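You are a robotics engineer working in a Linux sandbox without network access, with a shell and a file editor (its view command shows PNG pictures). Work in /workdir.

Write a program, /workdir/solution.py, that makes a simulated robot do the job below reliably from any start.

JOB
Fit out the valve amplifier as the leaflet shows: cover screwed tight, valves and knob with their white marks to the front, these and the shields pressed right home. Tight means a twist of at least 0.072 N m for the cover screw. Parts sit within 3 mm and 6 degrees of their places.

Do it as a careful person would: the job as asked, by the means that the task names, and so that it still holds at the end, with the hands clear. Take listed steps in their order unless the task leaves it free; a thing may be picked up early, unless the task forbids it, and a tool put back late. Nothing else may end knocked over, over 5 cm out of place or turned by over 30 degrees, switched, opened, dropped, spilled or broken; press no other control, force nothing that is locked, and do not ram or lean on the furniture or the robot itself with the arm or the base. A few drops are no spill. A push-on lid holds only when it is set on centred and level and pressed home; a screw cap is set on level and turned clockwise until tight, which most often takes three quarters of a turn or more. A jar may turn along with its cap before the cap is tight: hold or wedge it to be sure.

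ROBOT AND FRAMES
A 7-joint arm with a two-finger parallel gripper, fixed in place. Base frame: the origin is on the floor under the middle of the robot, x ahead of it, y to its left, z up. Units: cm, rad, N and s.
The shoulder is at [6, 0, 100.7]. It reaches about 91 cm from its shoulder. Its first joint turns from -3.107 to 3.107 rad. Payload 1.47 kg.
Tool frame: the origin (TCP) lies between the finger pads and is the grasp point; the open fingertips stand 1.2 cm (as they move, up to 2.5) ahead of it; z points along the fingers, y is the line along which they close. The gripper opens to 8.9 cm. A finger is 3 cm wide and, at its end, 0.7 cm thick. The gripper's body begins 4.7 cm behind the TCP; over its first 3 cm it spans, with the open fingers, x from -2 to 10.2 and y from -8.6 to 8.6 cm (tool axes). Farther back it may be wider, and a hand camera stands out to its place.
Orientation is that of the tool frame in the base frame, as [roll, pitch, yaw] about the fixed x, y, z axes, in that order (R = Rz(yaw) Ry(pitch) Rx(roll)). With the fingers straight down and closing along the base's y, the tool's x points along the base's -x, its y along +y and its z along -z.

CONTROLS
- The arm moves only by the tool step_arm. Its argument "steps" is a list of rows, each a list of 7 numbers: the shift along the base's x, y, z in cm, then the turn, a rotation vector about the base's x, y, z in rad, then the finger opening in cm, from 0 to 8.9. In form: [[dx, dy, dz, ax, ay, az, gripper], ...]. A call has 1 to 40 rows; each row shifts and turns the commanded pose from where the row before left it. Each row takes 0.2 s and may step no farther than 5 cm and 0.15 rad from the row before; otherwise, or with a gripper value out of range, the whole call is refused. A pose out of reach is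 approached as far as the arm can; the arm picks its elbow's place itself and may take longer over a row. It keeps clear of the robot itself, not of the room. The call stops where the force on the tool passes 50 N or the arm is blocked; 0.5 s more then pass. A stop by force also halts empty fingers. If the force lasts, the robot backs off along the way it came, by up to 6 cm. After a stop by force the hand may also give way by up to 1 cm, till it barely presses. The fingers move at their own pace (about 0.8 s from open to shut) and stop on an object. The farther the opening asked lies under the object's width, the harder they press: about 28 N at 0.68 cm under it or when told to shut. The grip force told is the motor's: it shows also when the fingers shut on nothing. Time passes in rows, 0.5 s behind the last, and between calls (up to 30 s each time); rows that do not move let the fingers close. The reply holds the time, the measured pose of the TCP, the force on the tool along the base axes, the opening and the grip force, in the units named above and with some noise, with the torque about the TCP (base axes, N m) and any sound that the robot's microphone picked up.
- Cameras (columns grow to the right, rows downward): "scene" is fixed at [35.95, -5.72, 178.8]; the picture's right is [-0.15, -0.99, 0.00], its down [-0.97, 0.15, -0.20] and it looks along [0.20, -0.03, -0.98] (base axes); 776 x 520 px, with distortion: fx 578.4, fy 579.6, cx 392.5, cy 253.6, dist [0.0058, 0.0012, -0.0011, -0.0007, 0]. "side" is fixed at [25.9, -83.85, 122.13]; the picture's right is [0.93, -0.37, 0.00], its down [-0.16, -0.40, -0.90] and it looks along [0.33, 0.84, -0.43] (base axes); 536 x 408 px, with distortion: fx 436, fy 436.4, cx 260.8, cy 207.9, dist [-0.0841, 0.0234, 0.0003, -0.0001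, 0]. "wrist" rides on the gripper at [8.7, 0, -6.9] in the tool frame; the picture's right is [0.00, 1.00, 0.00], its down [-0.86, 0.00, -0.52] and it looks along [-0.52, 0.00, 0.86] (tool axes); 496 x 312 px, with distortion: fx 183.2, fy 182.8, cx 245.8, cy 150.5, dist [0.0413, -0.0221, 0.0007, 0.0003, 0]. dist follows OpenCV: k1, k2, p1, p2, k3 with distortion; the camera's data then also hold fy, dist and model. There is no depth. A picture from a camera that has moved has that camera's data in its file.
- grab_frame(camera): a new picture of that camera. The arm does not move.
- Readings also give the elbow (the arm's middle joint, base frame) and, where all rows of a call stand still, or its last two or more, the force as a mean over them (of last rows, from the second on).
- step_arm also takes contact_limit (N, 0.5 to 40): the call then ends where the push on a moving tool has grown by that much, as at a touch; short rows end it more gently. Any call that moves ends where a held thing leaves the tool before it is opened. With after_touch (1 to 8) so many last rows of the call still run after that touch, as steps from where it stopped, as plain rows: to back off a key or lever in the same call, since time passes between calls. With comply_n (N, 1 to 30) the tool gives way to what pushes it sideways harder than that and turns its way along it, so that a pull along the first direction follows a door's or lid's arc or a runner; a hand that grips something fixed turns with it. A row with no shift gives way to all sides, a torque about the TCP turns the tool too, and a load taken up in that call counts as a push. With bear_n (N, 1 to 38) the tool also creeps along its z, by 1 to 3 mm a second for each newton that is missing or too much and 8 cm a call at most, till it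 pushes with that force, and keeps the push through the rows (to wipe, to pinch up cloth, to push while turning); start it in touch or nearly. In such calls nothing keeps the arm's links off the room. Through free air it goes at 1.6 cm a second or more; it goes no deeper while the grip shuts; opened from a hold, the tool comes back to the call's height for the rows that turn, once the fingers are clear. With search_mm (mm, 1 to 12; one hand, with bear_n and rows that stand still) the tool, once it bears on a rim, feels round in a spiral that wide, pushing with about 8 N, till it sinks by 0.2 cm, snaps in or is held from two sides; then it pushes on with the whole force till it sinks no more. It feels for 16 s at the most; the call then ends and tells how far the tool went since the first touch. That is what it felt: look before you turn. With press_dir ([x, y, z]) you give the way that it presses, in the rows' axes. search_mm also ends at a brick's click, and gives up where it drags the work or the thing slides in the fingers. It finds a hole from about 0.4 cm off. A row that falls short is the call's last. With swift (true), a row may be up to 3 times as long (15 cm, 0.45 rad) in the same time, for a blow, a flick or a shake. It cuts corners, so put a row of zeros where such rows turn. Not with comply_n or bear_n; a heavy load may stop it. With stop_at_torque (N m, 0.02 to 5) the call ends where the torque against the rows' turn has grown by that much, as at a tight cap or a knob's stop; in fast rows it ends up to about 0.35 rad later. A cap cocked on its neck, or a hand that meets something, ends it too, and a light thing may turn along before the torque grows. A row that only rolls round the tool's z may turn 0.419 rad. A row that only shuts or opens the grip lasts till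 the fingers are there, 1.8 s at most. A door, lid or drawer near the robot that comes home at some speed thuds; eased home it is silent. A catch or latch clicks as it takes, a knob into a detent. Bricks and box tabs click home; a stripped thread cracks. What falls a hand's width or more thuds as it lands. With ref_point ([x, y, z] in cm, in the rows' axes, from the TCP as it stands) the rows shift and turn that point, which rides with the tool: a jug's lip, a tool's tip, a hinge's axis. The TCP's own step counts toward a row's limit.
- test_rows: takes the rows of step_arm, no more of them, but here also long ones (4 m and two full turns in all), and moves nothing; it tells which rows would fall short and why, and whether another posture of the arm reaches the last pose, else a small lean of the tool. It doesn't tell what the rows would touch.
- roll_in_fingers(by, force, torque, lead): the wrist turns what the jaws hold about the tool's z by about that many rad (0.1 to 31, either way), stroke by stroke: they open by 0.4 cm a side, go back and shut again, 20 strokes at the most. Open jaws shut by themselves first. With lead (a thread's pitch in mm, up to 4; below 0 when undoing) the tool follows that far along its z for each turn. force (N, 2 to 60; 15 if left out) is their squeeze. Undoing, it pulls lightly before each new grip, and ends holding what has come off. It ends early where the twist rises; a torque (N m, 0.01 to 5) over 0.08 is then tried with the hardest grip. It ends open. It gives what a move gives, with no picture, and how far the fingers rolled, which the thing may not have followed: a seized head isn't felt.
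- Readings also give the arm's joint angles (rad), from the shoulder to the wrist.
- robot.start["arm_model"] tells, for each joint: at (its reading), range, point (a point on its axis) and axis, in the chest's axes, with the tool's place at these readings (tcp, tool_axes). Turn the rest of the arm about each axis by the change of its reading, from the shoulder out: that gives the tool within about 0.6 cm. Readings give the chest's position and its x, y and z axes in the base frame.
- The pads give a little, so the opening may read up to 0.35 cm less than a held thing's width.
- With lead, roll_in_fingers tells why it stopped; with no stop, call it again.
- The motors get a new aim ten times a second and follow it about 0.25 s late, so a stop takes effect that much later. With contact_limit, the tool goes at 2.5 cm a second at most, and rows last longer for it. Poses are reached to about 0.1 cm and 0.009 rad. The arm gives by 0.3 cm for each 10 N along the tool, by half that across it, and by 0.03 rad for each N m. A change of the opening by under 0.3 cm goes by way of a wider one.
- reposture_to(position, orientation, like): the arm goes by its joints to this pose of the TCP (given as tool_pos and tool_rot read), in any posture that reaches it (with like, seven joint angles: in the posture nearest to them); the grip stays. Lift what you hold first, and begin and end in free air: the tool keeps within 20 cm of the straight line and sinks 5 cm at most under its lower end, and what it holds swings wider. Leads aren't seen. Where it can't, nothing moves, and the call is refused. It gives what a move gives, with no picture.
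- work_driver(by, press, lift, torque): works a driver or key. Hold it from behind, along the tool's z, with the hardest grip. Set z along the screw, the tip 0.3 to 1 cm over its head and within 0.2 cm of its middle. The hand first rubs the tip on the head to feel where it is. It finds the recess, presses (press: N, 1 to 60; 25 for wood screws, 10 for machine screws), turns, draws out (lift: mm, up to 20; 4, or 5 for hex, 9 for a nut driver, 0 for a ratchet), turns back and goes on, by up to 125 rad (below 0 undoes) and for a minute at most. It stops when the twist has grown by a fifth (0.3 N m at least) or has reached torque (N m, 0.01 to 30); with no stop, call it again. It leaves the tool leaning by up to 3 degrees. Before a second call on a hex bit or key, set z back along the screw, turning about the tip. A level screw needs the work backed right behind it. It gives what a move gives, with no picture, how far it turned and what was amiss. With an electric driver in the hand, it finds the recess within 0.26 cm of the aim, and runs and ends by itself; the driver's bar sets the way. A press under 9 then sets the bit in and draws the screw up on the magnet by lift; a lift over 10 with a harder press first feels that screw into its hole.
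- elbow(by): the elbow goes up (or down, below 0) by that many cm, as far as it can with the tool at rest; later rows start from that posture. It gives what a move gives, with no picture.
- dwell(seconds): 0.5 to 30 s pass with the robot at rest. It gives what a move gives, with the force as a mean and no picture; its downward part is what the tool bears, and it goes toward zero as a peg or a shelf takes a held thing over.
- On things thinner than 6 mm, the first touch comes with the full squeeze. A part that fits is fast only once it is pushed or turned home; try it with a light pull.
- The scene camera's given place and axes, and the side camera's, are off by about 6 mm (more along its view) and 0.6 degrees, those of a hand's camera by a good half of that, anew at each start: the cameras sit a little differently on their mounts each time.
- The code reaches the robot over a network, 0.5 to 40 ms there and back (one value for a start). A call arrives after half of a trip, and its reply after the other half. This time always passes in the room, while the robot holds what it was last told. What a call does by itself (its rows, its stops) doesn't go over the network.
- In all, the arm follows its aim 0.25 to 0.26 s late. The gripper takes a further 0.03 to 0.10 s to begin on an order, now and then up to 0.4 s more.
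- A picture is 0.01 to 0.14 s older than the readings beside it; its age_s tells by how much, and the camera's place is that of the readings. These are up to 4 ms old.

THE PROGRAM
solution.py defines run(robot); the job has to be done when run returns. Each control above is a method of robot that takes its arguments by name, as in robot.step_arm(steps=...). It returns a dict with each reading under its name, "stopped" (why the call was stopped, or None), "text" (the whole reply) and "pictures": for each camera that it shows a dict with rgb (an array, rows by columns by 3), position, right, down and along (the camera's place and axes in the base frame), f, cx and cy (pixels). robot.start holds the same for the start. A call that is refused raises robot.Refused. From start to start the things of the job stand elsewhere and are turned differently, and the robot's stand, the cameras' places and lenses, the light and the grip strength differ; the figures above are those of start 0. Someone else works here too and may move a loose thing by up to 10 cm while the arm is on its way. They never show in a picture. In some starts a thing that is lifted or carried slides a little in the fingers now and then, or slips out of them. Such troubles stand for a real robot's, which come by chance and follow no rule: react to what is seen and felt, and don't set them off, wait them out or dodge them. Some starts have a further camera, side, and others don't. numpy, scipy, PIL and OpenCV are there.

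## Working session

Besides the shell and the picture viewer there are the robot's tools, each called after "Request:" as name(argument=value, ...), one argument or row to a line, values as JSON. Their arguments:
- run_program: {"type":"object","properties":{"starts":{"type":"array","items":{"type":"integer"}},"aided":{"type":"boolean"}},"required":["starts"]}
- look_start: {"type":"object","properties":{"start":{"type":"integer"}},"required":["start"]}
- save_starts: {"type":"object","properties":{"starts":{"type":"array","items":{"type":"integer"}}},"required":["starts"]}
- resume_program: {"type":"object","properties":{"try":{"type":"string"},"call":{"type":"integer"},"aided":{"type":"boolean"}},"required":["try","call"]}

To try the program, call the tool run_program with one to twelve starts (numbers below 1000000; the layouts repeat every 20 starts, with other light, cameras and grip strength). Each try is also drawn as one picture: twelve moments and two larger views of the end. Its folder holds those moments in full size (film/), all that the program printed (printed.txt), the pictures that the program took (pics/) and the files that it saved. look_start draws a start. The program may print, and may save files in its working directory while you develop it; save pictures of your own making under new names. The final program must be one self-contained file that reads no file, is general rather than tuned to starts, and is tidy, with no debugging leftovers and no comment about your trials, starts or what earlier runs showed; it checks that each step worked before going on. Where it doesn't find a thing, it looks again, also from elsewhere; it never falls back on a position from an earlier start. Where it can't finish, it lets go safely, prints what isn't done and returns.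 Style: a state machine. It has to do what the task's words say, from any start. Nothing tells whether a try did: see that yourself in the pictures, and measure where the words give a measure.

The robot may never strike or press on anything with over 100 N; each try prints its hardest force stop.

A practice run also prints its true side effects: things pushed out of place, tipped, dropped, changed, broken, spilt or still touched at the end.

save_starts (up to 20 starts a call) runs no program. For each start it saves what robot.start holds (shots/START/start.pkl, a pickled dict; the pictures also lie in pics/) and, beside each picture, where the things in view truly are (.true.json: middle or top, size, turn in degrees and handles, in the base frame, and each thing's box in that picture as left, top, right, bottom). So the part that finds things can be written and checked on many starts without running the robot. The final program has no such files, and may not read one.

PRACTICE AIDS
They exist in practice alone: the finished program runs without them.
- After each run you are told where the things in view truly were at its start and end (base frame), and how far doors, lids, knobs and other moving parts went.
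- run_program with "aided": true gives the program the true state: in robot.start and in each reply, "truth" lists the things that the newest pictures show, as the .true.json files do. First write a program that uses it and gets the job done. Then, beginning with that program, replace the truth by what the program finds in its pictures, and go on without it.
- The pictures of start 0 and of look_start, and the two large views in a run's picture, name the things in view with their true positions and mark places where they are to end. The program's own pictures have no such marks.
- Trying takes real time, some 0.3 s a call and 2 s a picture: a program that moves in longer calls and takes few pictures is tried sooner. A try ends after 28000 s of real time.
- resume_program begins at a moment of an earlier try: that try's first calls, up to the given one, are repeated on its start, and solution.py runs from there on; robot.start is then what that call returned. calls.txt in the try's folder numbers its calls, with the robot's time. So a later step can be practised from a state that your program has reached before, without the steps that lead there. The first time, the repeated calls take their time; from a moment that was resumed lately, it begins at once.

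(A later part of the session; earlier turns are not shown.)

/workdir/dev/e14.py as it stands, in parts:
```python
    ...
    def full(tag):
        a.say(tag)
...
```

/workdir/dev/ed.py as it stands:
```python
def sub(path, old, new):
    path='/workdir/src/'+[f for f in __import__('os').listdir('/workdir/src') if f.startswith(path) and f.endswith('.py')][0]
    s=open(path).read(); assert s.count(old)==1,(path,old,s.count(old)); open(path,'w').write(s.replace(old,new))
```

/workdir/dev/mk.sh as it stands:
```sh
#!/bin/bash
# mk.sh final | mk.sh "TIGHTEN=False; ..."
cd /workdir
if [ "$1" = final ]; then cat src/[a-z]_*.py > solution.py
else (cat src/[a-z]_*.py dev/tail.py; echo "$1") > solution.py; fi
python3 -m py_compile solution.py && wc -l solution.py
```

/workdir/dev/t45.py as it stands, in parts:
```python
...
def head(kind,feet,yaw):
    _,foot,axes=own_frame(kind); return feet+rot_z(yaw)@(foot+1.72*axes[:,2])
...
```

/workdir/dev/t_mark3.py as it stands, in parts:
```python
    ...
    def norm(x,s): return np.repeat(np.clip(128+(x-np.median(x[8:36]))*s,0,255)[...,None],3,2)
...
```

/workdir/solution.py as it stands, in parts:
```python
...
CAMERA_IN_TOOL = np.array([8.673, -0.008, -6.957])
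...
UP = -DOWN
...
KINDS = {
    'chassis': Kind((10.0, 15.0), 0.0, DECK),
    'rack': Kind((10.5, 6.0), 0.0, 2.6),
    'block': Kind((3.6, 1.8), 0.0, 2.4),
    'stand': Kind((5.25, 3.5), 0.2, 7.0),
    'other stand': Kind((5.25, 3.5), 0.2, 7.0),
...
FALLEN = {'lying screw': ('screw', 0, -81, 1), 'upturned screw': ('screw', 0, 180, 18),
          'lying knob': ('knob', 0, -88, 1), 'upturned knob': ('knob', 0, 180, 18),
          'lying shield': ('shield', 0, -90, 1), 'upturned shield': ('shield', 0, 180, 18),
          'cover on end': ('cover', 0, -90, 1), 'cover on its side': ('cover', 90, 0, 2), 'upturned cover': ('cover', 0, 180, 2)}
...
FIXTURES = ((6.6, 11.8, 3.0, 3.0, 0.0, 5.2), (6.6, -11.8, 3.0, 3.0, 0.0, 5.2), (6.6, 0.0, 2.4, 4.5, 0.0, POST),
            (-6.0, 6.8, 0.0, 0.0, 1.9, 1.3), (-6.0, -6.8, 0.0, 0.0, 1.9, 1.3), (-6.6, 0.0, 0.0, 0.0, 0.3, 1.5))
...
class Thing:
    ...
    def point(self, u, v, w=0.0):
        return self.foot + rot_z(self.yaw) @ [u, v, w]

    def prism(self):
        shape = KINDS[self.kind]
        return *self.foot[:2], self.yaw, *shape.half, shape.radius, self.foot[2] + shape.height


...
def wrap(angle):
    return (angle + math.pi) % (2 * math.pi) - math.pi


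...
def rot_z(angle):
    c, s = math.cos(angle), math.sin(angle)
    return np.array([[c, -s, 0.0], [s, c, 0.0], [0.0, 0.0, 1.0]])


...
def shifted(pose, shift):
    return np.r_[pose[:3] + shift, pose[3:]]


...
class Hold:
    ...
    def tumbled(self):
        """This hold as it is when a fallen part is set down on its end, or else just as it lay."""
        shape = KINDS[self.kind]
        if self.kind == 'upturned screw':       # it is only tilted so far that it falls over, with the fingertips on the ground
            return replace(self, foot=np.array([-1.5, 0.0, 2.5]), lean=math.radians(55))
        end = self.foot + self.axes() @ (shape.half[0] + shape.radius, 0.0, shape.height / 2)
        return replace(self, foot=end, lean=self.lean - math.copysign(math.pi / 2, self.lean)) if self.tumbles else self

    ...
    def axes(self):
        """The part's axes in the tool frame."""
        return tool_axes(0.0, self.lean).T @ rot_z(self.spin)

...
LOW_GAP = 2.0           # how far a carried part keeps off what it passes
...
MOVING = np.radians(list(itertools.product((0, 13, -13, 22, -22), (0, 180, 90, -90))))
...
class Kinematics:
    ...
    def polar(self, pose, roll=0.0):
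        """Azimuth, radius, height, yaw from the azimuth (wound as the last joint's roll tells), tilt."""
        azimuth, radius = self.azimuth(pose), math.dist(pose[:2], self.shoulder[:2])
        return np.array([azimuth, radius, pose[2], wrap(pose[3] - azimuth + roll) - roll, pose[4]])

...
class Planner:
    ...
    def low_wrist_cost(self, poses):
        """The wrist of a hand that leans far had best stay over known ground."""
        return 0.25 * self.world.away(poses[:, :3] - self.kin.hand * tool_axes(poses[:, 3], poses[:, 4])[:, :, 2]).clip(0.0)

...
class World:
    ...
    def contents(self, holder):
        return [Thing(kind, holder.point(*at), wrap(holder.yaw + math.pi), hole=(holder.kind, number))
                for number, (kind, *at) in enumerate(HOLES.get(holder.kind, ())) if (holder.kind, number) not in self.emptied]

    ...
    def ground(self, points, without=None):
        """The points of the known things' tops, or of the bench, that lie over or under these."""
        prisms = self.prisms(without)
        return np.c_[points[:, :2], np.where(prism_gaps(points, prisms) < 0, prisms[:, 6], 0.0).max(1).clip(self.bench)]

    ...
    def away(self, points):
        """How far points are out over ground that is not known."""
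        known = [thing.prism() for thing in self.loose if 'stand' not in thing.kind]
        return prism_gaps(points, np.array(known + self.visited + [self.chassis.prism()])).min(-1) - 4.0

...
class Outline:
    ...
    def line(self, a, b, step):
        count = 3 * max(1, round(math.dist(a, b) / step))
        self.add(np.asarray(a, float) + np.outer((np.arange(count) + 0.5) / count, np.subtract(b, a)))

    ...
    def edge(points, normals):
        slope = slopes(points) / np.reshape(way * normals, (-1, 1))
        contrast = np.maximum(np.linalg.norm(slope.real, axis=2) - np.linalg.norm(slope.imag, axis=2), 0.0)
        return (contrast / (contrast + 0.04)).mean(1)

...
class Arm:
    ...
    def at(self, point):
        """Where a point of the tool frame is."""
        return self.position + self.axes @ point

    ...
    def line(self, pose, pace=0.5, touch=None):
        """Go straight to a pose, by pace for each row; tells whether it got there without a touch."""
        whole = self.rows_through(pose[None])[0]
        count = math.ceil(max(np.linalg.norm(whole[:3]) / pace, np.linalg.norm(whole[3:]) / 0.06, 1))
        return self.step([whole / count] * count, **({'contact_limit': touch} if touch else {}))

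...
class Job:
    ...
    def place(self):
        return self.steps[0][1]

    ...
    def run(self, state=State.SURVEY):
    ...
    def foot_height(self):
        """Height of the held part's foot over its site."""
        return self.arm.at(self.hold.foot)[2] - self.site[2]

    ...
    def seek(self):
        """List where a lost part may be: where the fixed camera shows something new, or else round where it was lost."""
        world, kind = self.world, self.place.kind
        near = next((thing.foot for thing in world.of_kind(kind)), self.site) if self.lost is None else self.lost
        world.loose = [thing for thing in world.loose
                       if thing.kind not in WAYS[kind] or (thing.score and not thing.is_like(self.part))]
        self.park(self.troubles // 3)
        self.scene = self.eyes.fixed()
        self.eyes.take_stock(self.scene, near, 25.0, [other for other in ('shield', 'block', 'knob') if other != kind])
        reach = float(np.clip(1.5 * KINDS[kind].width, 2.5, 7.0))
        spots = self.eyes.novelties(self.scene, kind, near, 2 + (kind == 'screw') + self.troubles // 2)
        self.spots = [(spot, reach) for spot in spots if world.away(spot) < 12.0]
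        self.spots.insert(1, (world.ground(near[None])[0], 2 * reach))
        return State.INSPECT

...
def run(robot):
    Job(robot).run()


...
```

```bash
cd /workdir; grep -n -B12 -A22 'set_down: the cover' runs/066_start161/trace.txt | sed 's/  */ /g' | cut -c1-170 | head -50; echo ======; grep -E 'INSPECT|^[a-zA-Z]|tumble|drag|RESULT screw|hold' runs/066_start165/trace.txt | sed -n '/SKIPPED right/,$p' | sed 's/  */ /g; s/cpu.*//' | cut -c1-150 | head -24; echo =====; grep -n -A14 '#116 t=215.6' runs/066_start165/trace.txt | sed 's/  */ /g' | cut -c1-330
```

```text
11- hold [1.47 0. 4.41] lean 7.0 spin 0.0
12-#17 t=45.9 approach cover
13- cover [ 45.38 -25.37 73.09] s=0.84 err [-0.02 -0.07 0.09] yaw 0.2 tilt 0
14-#19 t=54.9 grasp cover
15- hold [ 1.49 -0. 4.53] lean 7.0 spin 0.0
16-#25 t=62.9 carry cover
17- hold [ 1.54 -0. 4.51] lean 7.0 spin 0.0
18- in hand cover [50.38 2.03 85.91] s=0.00 err [-0.02 -0.07 0.11] yaw -0.2 tilt 0
19- fit chassis [43.76 1.93 73.09] s=0.67 err [-0.04 -0.07 0.09] yaw 0.1 tilt 0
20-#27 t=68.4 set_down cover
21- #28 foot [ 0.04 -0.04 5.47] line [-0.2, 0.5, -1.4] Mz=-0.02 gap=5.61 
22- #29 foot [-0.01 0.06 0.51] line [0.0, -0.6, -0.4] Mz=0.0 gap=5.61 ['stopped in row 13: the force on the tool']
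23:set_down: the cover does not come down on the deck
24-#29 t=74.7 recover cover
25-#32 t=80.9 carry cover
26- hold [ 1.35 -0. 4.78] lean 10.0 spin 0.0
27- in hand cover [50.42 1.92 85.79] s=0.00 err [0.02 0.02 0.09] yaw 0.1 tilt 0
28- fit chassis [43.76 2. 73.09] s=0.59 err [-0.04 0. 0.09] yaw 0.1 tilt 0
29-#34 t=88.9 set_down cover
30- #35 foot [ 0.02 -0.03 5.58] line [0.7, 0.2, -0.6] Mz=0.03 gap=5.61 
31- #36 foot [-0.08 -0. 0.31] line [-0.5, 0.0, -0.7] Mz=-0.01 gap=5.61 
32- #38 foot [0.05 0.02 0.04] line [-0.9, 0.9, 1.9] Mz=0.03 gap=5.61 ['stopped in row 6: the force on the tool ']
33-#43 t=101.1 release cover
34-#45 t=103.3 check cover
35- RESULT cover [50.38 1.97 78.89] s=0.00 err [-0.02 0.07 0.09] yaw 0.1 tilt 0
36-#46 t=103.3 locate right screw
37- screw [ 55.82 -26.34 74.69] s=0.73 err [ 0.12 -0.04 0.09] yaw 0.0 tilt 0
38- hold [0. 0. 4.] lean 0.0 spin -40.0
39-#48 t=107.0 approach right screw
40- screw [ 55.64 -26.31 74.69] s=0.59 err [-0.06 -0.01 0.09] yaw 0.0 tilt 0
41-#50 t=114.1 grasp right screw
42- hold [ 0.04 -0. 3.94] lean 0.0 spin -40.0
43- #59 step_arm {} t=126.7 p=[54.96, -15.2, 90.19] F=[-0.15, -0.02, -0.15] gap=1.97 gf=0.0 ['heard: thud']
44-carry: the screw is not in the fingers
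45-#62 t=131.1 recover right screw
======
SKIPPED right screw
 hold [0. 0. 4.] lean 0.0 spin -70.0
 hold [ 0.03 -0. 4.03] lean 0.0 spin -70.0
carry: the screw is not in the fingers
 INSPECT spot [ 68.1 -30.64 72.98] 2.5 -> upturned screw [ 67.11 -30.33 72.98] yaw 0 s=2.9 err [-0.69 0.37 0.68] tilt 81 yaw 66.0 
 INSPECT spot [ 64.62 -28.29 75.38] 5.0 -> lying screw [ 67.8 -30.67 72.98] yaw -26 s=7.1 err [ 0. 0.03 -0. ] tilt 81 yaw 66.0 
inspect: the hand has no room at the lying screw
 INSPECT spot [ 68.1 -30.64 72.98] 2.5 -> upturned screw [ 67.2 -30.18 72.98] yaw 0 s=3.6 err [-0.6 0.52 0.68] tilt 81 yaw 66.0 
#551 t=949.7 drag left screw
 INSPECT spot [ 69.2 -33.65 72.98] 3.5 -> lying screw [ 67.67 -30.89 72.98] yaw -83 s=4.5 err [-0.63 -0.29 -0. ] tilt 81 yaw 67.0 
inspect: the hand has no room at the lying screw
 INSPECT spot [ 70.87 -26. 95.58] 2.5 -> lying screw [ 68.6 -26.52 72.98] yaw -11 s=0.0 err [ 0.3 4.08 -0. ] tilt 81 yaw 67.0 
 INSPECT spot [ 67.67 -30.89 72.98] 5.0 -> lying screw [ 67.94 -30.92 72.98] yaw -57 s=3.4 err [-0.36 -0.32 -0. ] tilt 81 yaw 67.0 
#600 t=1041.3 drag left screw
 INSPECT spot [ 63.55 -24.24 72.98] 3.5 -> lying screw [ 64.56 -22.42 72.98] yaw -71 s=7.2 err [-0.14 0.08 -0. ] tilt 81 yaw -10.0 
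#619 t=1081.3 drag left screw
 INSPECT spot [ 65.39 -24.78 72.98] 3.5 -> lying screw [ 65.46 -22.2 72.98] yaw -97 s=10.8 err [ 0.06 0.2 -0. ] tilt 81 yaw 6.0 
inspect: the hand has no room at the lying screw
 INSPECT spot [ 60.36 -27.74 75.38] 2.5 -> lying screw [ 60.65 -27.75 72.98] yaw -147 s=0.0 err [-4.75 -5.35 -0. ] tilt 81 yaw 6.0 
 INSPECT spot [ 65.46 -22.2 72.98] 5.0 -> lying screw [ 65.46 -22.08 72.98] yaw -91 s=8.9 err [ 0.06 0.32 -0. ] tilt 81 yaw 6.0 
 hold [-0.9 0. 2.6] lean 0.0 spin -90.0
 hold [-0.89 0. 2.55] lean 0.0 spin -90.0
#672 t=1193.8 tumble left screw
tumble: the left screw does not stand up
=====
66:#116 t=215.6 tumble right screw
67- #120 step_arm {'contact_limit': 3.0} t=225.4 p=[55.43, -31.6, 75.57] F=[-0.3, -0.6, 0.3] gap=0.86 gf=28.0 ['stopped in row 15: the force on the tool changed by as much as was asked; the commanded po']
68-#123 t=229.5 inspect right screw
69- INSPECT spot [ 55.29 -31.81 72.98] 3.5 -> lying screw [ 55.32 -31.64 72.98] yaw 45 s=3.9 err [-0.08 -0.04 -0. ] tilt 81 yaw 105.0 cpu 3.4
70- hold [-1.62 -0. 2.6 ] lean 0.0 spin 180.0
71-#138 t=252.9 grasp right screw
72- #140 step_arm {'contact_limit': 4.0} t=258.1 p=[54.19, -32.77, 75.53] F=[-0.2, 0.4, 1.1] gap=2.28 gf=0.2 ['stopped in row 18: the force on the tool changed by as much as was asked; the commanded po']
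73- hold [-2.58 -0. 2.39] lean 81.0 spin 0.0
74-#143 t=260.2 carry right screw
75- #144 step_arm {} t=263.4 p=[56.13, -27.74, 94.89] F=[1.1, 2.3, -0.2] gap=0.0 gf=23.0 ['heard: thud', 'stopped in row 13: the held thing left the tool; the commanded pose is now the measured on']
76-carry: the screw is not in the fingers
77-#144 t=263.4 recover right screw
78-#147 t=265.7 seek right screw
79- SEEK lost [ 54.54 -31.81 94.9 ] spots [array([ 64.89, -42.33, 72.98]), array([ 54.54, -31.81, 72.98]), array([ 61.36, -42.3 , 72.98]), array([ 67.39, -42.16, 72.98]), array([ 69.89, -42.54, 72.98])] true [[61.8, -20.2, 73.3]]
80-#149 t=269.1 inspect right screw
```

```bash
cd /workdir; python3 - <<'E'
exec(open('dev/ed.py').read())
sub('f', '''        """List where a lost part may be: where the fixed camera shows something new, or else round where it was lost."""
''', '''        """List where a lost part may be: where the fixed camera shows something new, and ever wider round where it was lost."""
''')
sub('f', """        self.spots.insert(1, (world.ground(near[None])[0], 2 * reach))
""", """        turns = np.array([0, 2 * self.troubles - 3, 2 * self.troubles - 2] if self.troubles > 1 else [0])
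        spiral = world.ground(np.array([near + rot_z(2.4 * turn)[:, 0] * 2 * reach * math.sqrt(turn) for turn in turns]))
        self.spots.insert(1, (spiral[0], 2 * reach))
        self.spots += [(spot, 2 * reach) for spot in spiral[1:] if world.away(spot) < 4.0]
""")
E
dev/mk.sh final; cp solution.py /tmp/before_wrap.py; grep -nE '^.{126,}' src/[a-z]_*.py | sed 's/^src\/\(.\)_[a-z]*.py/\1/'
```

```text
2469 solution.py
a:70:# Which part that is, its turns about x and y in degrees, and at how many yaws a quarter turn about y brings it nearer upright.
a:74:          'cover on end': ('cover', 0, -90, 1), 'cover on its side': ('cover', 90, 0, 2), 'upturned cover': ('cover', 0, 180, 2)}
a:229:        tips = rot_z(-spin)[:, 0] * aside * (shape.half[0] + 0.3) + UP * max(shape.grip_at - depth * cosine, lowest + 1.5 * sine)
a:267:        if self.kind == 'upturned screw':       # it is only tilted so far that it falls over, with the fingertips on the ground
a:319:            own = [(x, y, z + half[2], 1.25 * r) for x, y, z in itertools.product(*(np.linspace(r - h, h - r, 3) for h in half))]
a:321:            own = [(0.0, 0.0, z, 0.5) for z in (0.5, 2.0, 4.0, 6.0)] + [(0.0, 0.0, z, 2.6) for z in (10.0, 13.0, 16.0, 19.0, 20.5)]
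b:12:RIGHTING = {kind: np.radians([(0, 180)] if kind in WAYS['screw'] else [(60, 0), (50, 0), (-30, 180), (-40, 180)]) for kind in FALLEN}
b:88:            at_wrist = np.arccos(np.clip((self.fore ** 2 + reached ** 2 - self.upper ** 2) / (2 * self.fore * reached), -1, 1))
b:149:        for extra, aside, higher in sorted((0.15 * a * a + 0.7 * h, a, h) for a, h in itertools.product(*SHIFTS[thing.kind])):
b:183:        poses = np.array([[hold.pose(self.world.site(place) + UP * height, yaw + turn) for height, turn in stages] for yaw in yaws])
b:185:        cost += 0.05 * np.abs([self.kin.polar(run[0])[3] for run in poses]) + (hold.lean > 1.3) * self.low_wrist_cost(poses[:, 0])
b:204:        """The cheapest hold by which a fallen part can be taken and set down: cost, hold, and the part with that hold's yaw."""
b:206:        for pinch, aside, snug in itertools.product([*RIGHTING[thing.kind], *MOVING], (0.0, 0.5, -0.5, 1.0, -1.0), (False, True)):
b:228:        """Cost, spot and hand pose for setting a fallen part down. If it only gets moved, there must be room to tumble it there."""
b:245:            poses = np.array([[press.pose(self.world.site(place) + UP * height, yaw) for height in (place.home, place.meet + 1)]])
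b:262:        holds = [Hold.press(thing.kind, *angles) for angles in itertools.product(LEANS, np.radians(np.arange(-180, 180, 30)))]
b:271:                options.append((0.3 * (costs.min() + crowding[-1] - crowding[0] + abs(length - 4.0)), holds[np.argmin(costs)], shift))
b:287:            extra += 0.5 * abs(tilt) + 1.5 * abs(off - 0.4) + 0.1 * abs(higher) + 5 * max(0.8 + sight[2] / np.linalg.norm(sight), 0)
b:337:            path = best_of([self.skim(track, ends, spheres, prisms, wanted_gap(track, LOW_GAP, 2)) for track in tracks], LOW_GAP, 0.01)
b:401:                for number, (kind, *at) in enumerate(HOLES.get(holder.kind, ())) if (holder.kind, number) not in self.emptied]
b:408:                        for number, (of, *at) in enumerate(HOLES.get(holder.kind, ())) if of == kind and (holder.kind, number) in self.emptied]
b:460:        return abs(self.ground(foot[None])[0, 2] - foot[2]) < 0.3 and cv2.pointPolygonTest(cv2.convexHull(corners), foot[:2], True) > 0
b:463:        """Spots to set a part down on, after their costs: where parts were taken from, and the open stretches of the deck."""
b:481:        own = [(*self.chassis.point(u, v)[:2], self.chassis.yaw, a, b, r, self.bench + DECK + h) for u, v, a, b, r, h in FIXTURES]
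b:500:        behind = np.linalg.norm(points[..., :2] - shoulder[:2], axis=-1) - math.dist(self.chassis.foot[:2], shoulder[:2]) - 14.0
c:9:# Radii of a valve's base at its side, foot and neck; radius and height of its silvered cap's rim, and of the disc under that.
c:10:VALVE_LOOKS = {'rectifier': (1.66, 1.58, 1.48, (1.25, 10.5), (1.1, 8.65)), 'driver': (1.51, 1.47, 1.42, (1.02, 8.72), (0.9, 7.2)),
c:96:        view, seen = cv2.remap(image, pixels, None, cv2.INTER_LINEAR), cv2.remap(self.free, pixels, None, cv2.INTER_NEAREST) > 0
d:52:        """The edges of the faces that are turned to the eye, the far ones that show through its open side, and its top's marks."""
d:62:                            (np.abs(np.cross(stroke[1], self.eye)[1::-1] / (self.eye[2] - stroke[1, 2])) < half[:2] - 2 * WALL).all()]
d:157:        moves = np.array([picture.project(a + own @ t.T) - pixels for a, t in map(placed, amounts + 0.1 * np.eye(len(amounts)))]) * 10
d:199:    return wrap(angles[0] + step * (weights @ around) / weights.sum()), float(ridge[best]) * (abs(best - 120) < span - 1 or span == 120)
d:208:    own, grey = np.stack([along, across, np.full(bar.shape, KINDS['knob'].height)], -1), picture.rgb.astype(np.float32).mean(2)
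d:241:    profile = picture.sample(np.clip(blue - np.median(blue), 0.0, 0.3), top + np.einsum('nij,kj->nki', tilted, skirt)).mean(1)
d:336:    pro = 10.0 * edge(shank + sides, 1j) + 21.0 * edge(0.36 * fan.real + 0.45j * fan.imag, fan) + 5.5 * (glint / (glint + 0.25)).mean(1)
d:337:    contra = 14.0 * edge(beyond, 1j) + 14.0 * clutter / (clutter + 0.08) + 9.0 * np.linalg.norm(head[..., 1:].mean(1), axis=1)
e:27:        return np.r_[self.position, math.atan2(self.axes[0, 1], -self.axes[1, 1]), math.atan2(self.axes[2, 0], -self.axes[2, 2])]
e:128:        picture = Picture(self.robot.grab_frame(camera='wrist')['pictures']['wrist'], self.arm.at(CAMERA_IN_TOOL), self.mount)
e:160:        """Spots where the fixed camera shows edges that it did not show at first, on the scale of a part and near a point."""
e:180:        prisms = np.array([thing.prism() for thing in [guess, *(self.world.at_home(place, guess) for place in self.world.fitted)]])
f:8:FIT_ERRORS = (ValueError, IndexError, ArithmeticError, cv2.error)       # what a fit raises on a picture that it can make nothing of
f:147:            return np.maximum(16.0 - np.linalg.norm(np.cross(wrist - eye, sights), axis=1), 0).sum() + abs(polar[0] - here[0])
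f:360:                offers = [thing for holder in fresh for thing in [holder, *self.world.contents(holder)] if thing.kind == kind]
f:587:        """List where a lost part may be: where the fixed camera shows something new, and ever wider round where it was lost."""
f:612:        pictures = [self.eyes.hand() for side in sides + 0.3 * (self.troubles % 3 - 1) if self.go_to_see(spot, height, side, 0.7)]
f:622:        marks = [mark for picture in pictures if (mark := self.eyes.mark(picture, part.kind, part.foot, np.eye(3))) is not None]
f:679:            free = not arm.snapped and arm.line(shifted(arm.pose, UP * max(self.place.clear + 2.0 - self.foot_height(), 0.3)),
```

```bash
cd /workdir; rm -rf src_prewrap; cp -r src src_prewrap; python3 - <<'E'
exec(open('dev/ed.py').read())
S=[
('a',"# Which part that is, its turns about x and y in degrees, and at how many yaws a quarter turn about y brings it nearer upright.","# Which part that is, its turns about x and y in degrees, and at how many yaws a turn about y brings it nearer upright."),
('a',"'cover on its side': ('cover', 90, 0, 2), 'upturned cover'","'cover on its side': ('cover', 90, 0, 2),\n          'upturned cover'"),
('a',"        tips = rot_z(-spin)[:, 0] * aside * (shape.half[0] + 0.3) + UP * max(shape.grip_at - depth * cosine, lowest + 1.5 * sine)","        tips = (rot_z(-spin)[:, 0] * aside * (shape.half[0] + 0.3)\n                + UP * max(shape.grip_at - depth * cosine, lowest + 1.5 * sine))"),
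('a',"# it is only tilted so far that it falls over, with the fingertips on the ground","# only tilted so far that it falls over, with the fingertips on the ground"),
('a',"1.25 * r) for x, y, z in itertools","1.25 * r)\n                   for x, y, z in itertools"),
('a',"            own = [(0.0, 0.0, z, 0.5) for z in (0.5, 2.0, 4.0, 6.0)] + [(0.0, 0.0, z, 2.6) for z in (10.0, 13.0, 16.0, 19.0, 20.5)]","            own = ([(0.0, 0.0, z, 0.5) for z in (0.5, 2.0, 4.0, 6.0)]\n                   + [(0.0, 0.0, z, 2.6) for z in (10.0, 13.0, 16.0, 19.0, 20.5)])"),
('b',"(-40, 180)]) for kind in FALLEN}","(-40, 180)])\n            for kind in FALLEN}"),
('b',"self.upper ** 2) / (2 * self.fore * reached), -1, 1))","self.upper ** 2)\n                                         / (2 * self.fore * reached), -1, 1))"),
('b',"0.7 * h, a, h) for a, h in","0.7 * h, a, h)\n                                           for a, h in"),
('b',"for height, turn in stages] for yaw in yaws])","for height, turn in stages]\n                          for yaw in yaws])"),
('b',"        cost += 0.05 * np.abs([self.kin.polar(run[0])[3] for run in poses]) + (hold.lean > 1.3) * self.low_wrist_cost(poses[:, 0])","        cost += (0.05 * np.abs([self.kin.polar(run[0])[3] for run in poses])\n                 + (hold.lean > 1.3) * self.low_wrist_cost(poses[:, 0]))"),
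('b',"The cheapest hold by which a fallen part can be taken and set down: cost, hold, and the part with that hold's yaw.","The cheapest hold to take a fallen part and set it down by: cost, hold, and the part with that hold's yaw."),
('b',"*MOVING], (0.0, 0.5, -0.5, 1.0, -1.0), (False, True)):","*MOVING],\n                                                    (0.0, 0.5, -0.5, 1.0, -1.0), (False, True)):"),
('b',"Cost, spot and hand pose for setting a fallen part down. If it only gets moved, there must be room to tumble it there.","Cost, spot and hand pose for setting a fallen part down. One that is only moved needs room to be tumbled."),
('b',"UP * height, yaw) for height in (place.home","UP * height, yaw)\n                               for height in (place.home"),
('b',"*angles) for angles in itertools","*angles)\n                 for angles in itertools"),
('b',"abs(length - 4.0)), holds[np.argmin","abs(length - 4.0)),\n                                holds[np.argmin"),
('b',"            extra += 0.5 * abs(tilt) + 1.5 * abs(off - 0.4) + 0.1 * abs(higher) + 5 * max(0.8 + sight[2] / np.linalg.norm(sight), 0)","            extra += (0.5 * abs(tilt) + 1.5 * abs(off - 0.4) + 0.1 * abs(higher)\n                      + 5 * max(0.8 + sight[2] / np.linalg.norm(sight), 0))"),
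('b',"LOW_GAP, 2)) for track in tracks], LOW_GAP, 0.01)","LOW_GAP, 2)) for track in tracks],\n                           LOW_GAP, 0.01)"),
('b',"ES.get(holder.kind, ())) if (holder.kind, number) not in","ES.get(holder.kind, ()))\n                if (holder.kind, number) not in"),
('b',"ES.get(holder.kind, ())) if of == kind","ES.get(holder.kind, ()))\n                        if of == kind"),
('b',"        return abs(self.ground(foot[None])[0, 2] - foot[2]) < 0.3 and cv2.pointPolygonTest(cv2.convexHull(corners), foot[:2], True) > 0","        return (abs(self.ground(foot[None])[0, 2] - foot[2]) < 0.3\n                and cv2.pointPolygonTest(cv2.convexHull(corners), foot[:2], True) > 0)"),
('b',"where parts were taken from, and the open stretches of the deck.","where parts were taken from, and the open deck."),
('b',"DECK + h) for u, v, a, b, r, h in FIXTURES]","DECK + h)\n               for u, v, a, b, r, h in FIXTURES]"),
('b',"        behind = np.linalg.norm(points[..., :2] - shoulder[:2], axis=-1) - math.dist(self.chassis.foot[:2], shoulder[:2]) - 14.0","        behind = (np.linalg.norm(points[..., :2] - shoulder[:2], axis=-1)\n                  - math.dist(self.chassis.foot[:2], shoulder[:2]) - 14.0)"),
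('c',"radius and height of its silvered cap's rim, and of the disc under that.","radius and height of its cap's rim, and of the disc under that."),
('c',"(1.1, 8.65)), 'driver'","(1.1, 8.65)),\n               'driver'"),
('c',"        view, seen = cv2.remap(image, pixels, None, cv2.INTER_LINEAR), cv2.remap(self.free, pixels, None, cv2.INTER_NEAREST) > 0","        view, seen = (cv2.remap(image, pixels, None, cv2.INTER_LINEAR),\n                      cv2.remap(self.free, pixels, None, cv2.INTER_NEAREST) > 0)"),
('d',"The edges of the faces that are turned to the eye, the far ones that show through its open side, and its top's marks.","The edges of the faces turned to the eye, the far ones that show through its open side, and its top's marks."),
('d',"stroke[1, 2])) < half[:2]","stroke[1, 2]))\n                             < half[:2]"),
('d',"- pixels for a, t in map","- pixels\n                          for a, t in map"),
('d',"    return wrap(angles[0] + step * (weights @ around) / weights.sum()), float(ridge[best]) * (abs(best - 120) < span - 1 or span == 120)","    return (wrap(angles[0] + step * (weights @ around) / weights.sum()),\n            float(ridge[best]) * (abs(best - 120) < span - 1 or span == 120))"),
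('d',"    own, grey = np.stack([along, across, np.full(bar.shape, KINDS['knob'].height)], -1), picture.rgb.astype(np.float32).mean(2)","    own, grey = (np.stack([along, across, np.full(bar.shape, KINDS['knob'].height)], -1),\n                 picture.rgb.astype(np.float32).mean(2))"),
('d',"0.0, 0.3), top + np.einsum","0.0, 0.3),\n                             top + np.einsum"),
('d',"    pro = 10.0 * edge(shank + sides, 1j) + 21.0 * edge(0.36 * fan.real + 0.45j * fan.imag, fan) + 5.5 * (glint / (glint + 0.25)).mean(1)","    pro = (10.0 * edge(shank + sides, 1j) + 21.0 * edge(0.36 * fan.real + 0.45j * fan.imag, fan)\n           + 5.5 * (glint / (glint + 0.25)).mean(1))"),
('d',"    contra = 14.0 * edge(beyond, 1j) + 14.0 * clutter / (clutter + 0.08) + 9.0 * np.linalg.norm(head[..., 1:].mean(1), axis=1)","    contra = (14.0 * edge(beyond, 1j) + 14.0 * clutter / (clutter + 0.08)\n              + 9.0 * np.linalg.norm(head[..., 1:].mean(1), axis=1))"),
('e',"-self.axes[1, 1]), math.atan2","-self.axes[1, 1]),\n                     math.atan2"),
('e',"['wrist'], self.arm.at(CAMERA_IN_TOOL)","['wrist'],\n                          self.arm.at(CAMERA_IN_TOOL)"),
('e',"Spots where the fixed camera shows edges that it did not show at first, on the scale of a part and near a point.","Spots near a point where the fixed camera shows edges, on a part's scale, that it did not show at first."),
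('e',"np.array([thing.prism() for thing in [guess,","np.array([thing.prism()\n                           for thing in [guess,"),
('f',"FIT_ERRORS = (ValueError, IndexError, ArithmeticError, cv2.error)       # what a fit raises on a picture that it can make nothing of","FIT_ERRORS = (ValueError, IndexError, ArithmeticError, cv2.error)       # what a fit may raise on a poor picture"),
('f',"            return np.maximum(16.0 - np.linalg.norm(np.cross(wrist - eye, sights), axis=1), 0).sum() + abs(polar[0] - here[0])","            return (np.maximum(16.0 - np.linalg.norm(np.cross(wrist - eye, sights), axis=1), 0).sum()\n                    + abs(polar[0] - here[0]))"),
('f',"*self.world.contents(holder)] if thing.kind == kind]","*self.world.contents(holder)]\n                          if thing.kind == kind]"),
('f',"List where a lost part may be: where the fixed camera shows something new, and ever wider round where it was lost.","List where a lost part may be: where the fixed camera shows something new, and ever wider round its fall."),
('f',"(self.troubles % 3 - 1) if self.go_to_see","(self.troubles % 3 - 1)\n                    if self.go_to_see"),
('f',"for picture in pictures if (mark := self.eyes","for picture in pictures\n                 if (mark := self.eyes"),
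('f',"""            free = not arm.snapped and arm.line(shifted(arm.pose, UP * max(self.place.clear + 2.0 - self.foot_height(), 0.3)),
                                                pace=0.3, touch=20.0)""","""            free = not arm.snapped and arm.line(
                shifted(arm.pose, UP * max(self.place.clear + 2.0 - self.foot_height(), 0.3)), pace=0.3, touch=20.0)"""),
]
for s in S: sub(*s)
E
dev/mk.sh final; grep -cE '^.{126,}' solution.py; python3 - <<'E'
import ast
def dump(p):
    t=ast.parse(open(p).read())
    for n in ast.walk(t):
        if isinstance(n,(ast.FunctionDef,ast.ClassDef,ast.Module)) and ast.get_docstring(n): n.body=n.body[1:]
    return ast.dump(t)
print('same code:',dump('/tmp/before_wrap.py')==dump('/workdir/solution.py'))
E
grep -nEi 'trial|start [0-9]|earlier run|truth|debug|open\(|pickle|imread|imwrite|TODO' solution.py; grep -n 'print(' solution.py; grep -n -B3 -A14 'def seek' solution.py | tail -16
```

```text
2505 solution.py
0
same code: True
1262:        trials = (pixels + np.tensordot(grid, moves, 1)).reshape(len(grid), -1, 2).astype(np.float32)
1263:        slope_x, slope_y = (cv2.remap(image, trials, None, cv2.INTER_LINEAR).reshape(len(grid), -1, 3, 3).mean(2)
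1884:                print(f'{state.name.lower()}: {trouble}')
1889:            print('Not done: ' + ', '.join(f'{action} the {place.name}' for action, place in self.undone))
1891:            print('The amplifier is fitted out.')
2374-
2375:    def seek(self):
2376-        """List where a lost part may be: where the fixed camera shows something new, and ever wider round its fall."""
2377-        world, kind = self.world, self.place.kind
2378-        near = next((thing.foot for thing in world.of_kind(kind)), self.site) if self.lost is None else self.lost
2379-        world.loose = [thing for thing in world.loose
2380-                       if thing.kind not in WAYS[kind] or (thing.score and not thing.is_like(self.part))]
2381-        self.park(self.troubles // 3)
2382-        self.scene = self.eyes.fixed()
2383-        self.eyes.take_stock(self.scene, near, 25.0, [other for other in ('shield', 'block', 'knob') if other != kind])
2384-        reach = float(np.clip(1.5 * KINDS[kind].width, 2.5, 7.0))
2385-        spots = self.eyes.novelties(self.scene, kind, near, 2 + (kind == 'screw') + self.troubles // 2)
2386-        self.spots = [(spot, reach) for spot in spots if world.away(spot) < 12.0]
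2387-        turns = np.array([0, 2 * self.troubles - 3, 2 * self.troubles - 2] if self.troubles > 1 else [0])
2388-        spiral = world.ground(np.array([near + rot_z(2.4 * turn)[:, 0] * 2 * reach * math.sqrt(turn) for turn in turns]))
2389-        self.spots.insert(1, (spiral[0], 2 * reach))
```

```bash
cd /workdir; cp solution.py dev/final_067.py; rm -rf src_067; cp -r src src_067; tail -5 solution.py
```

```text
        return State.DONE


def run(robot):
    Job(robot).run()
```

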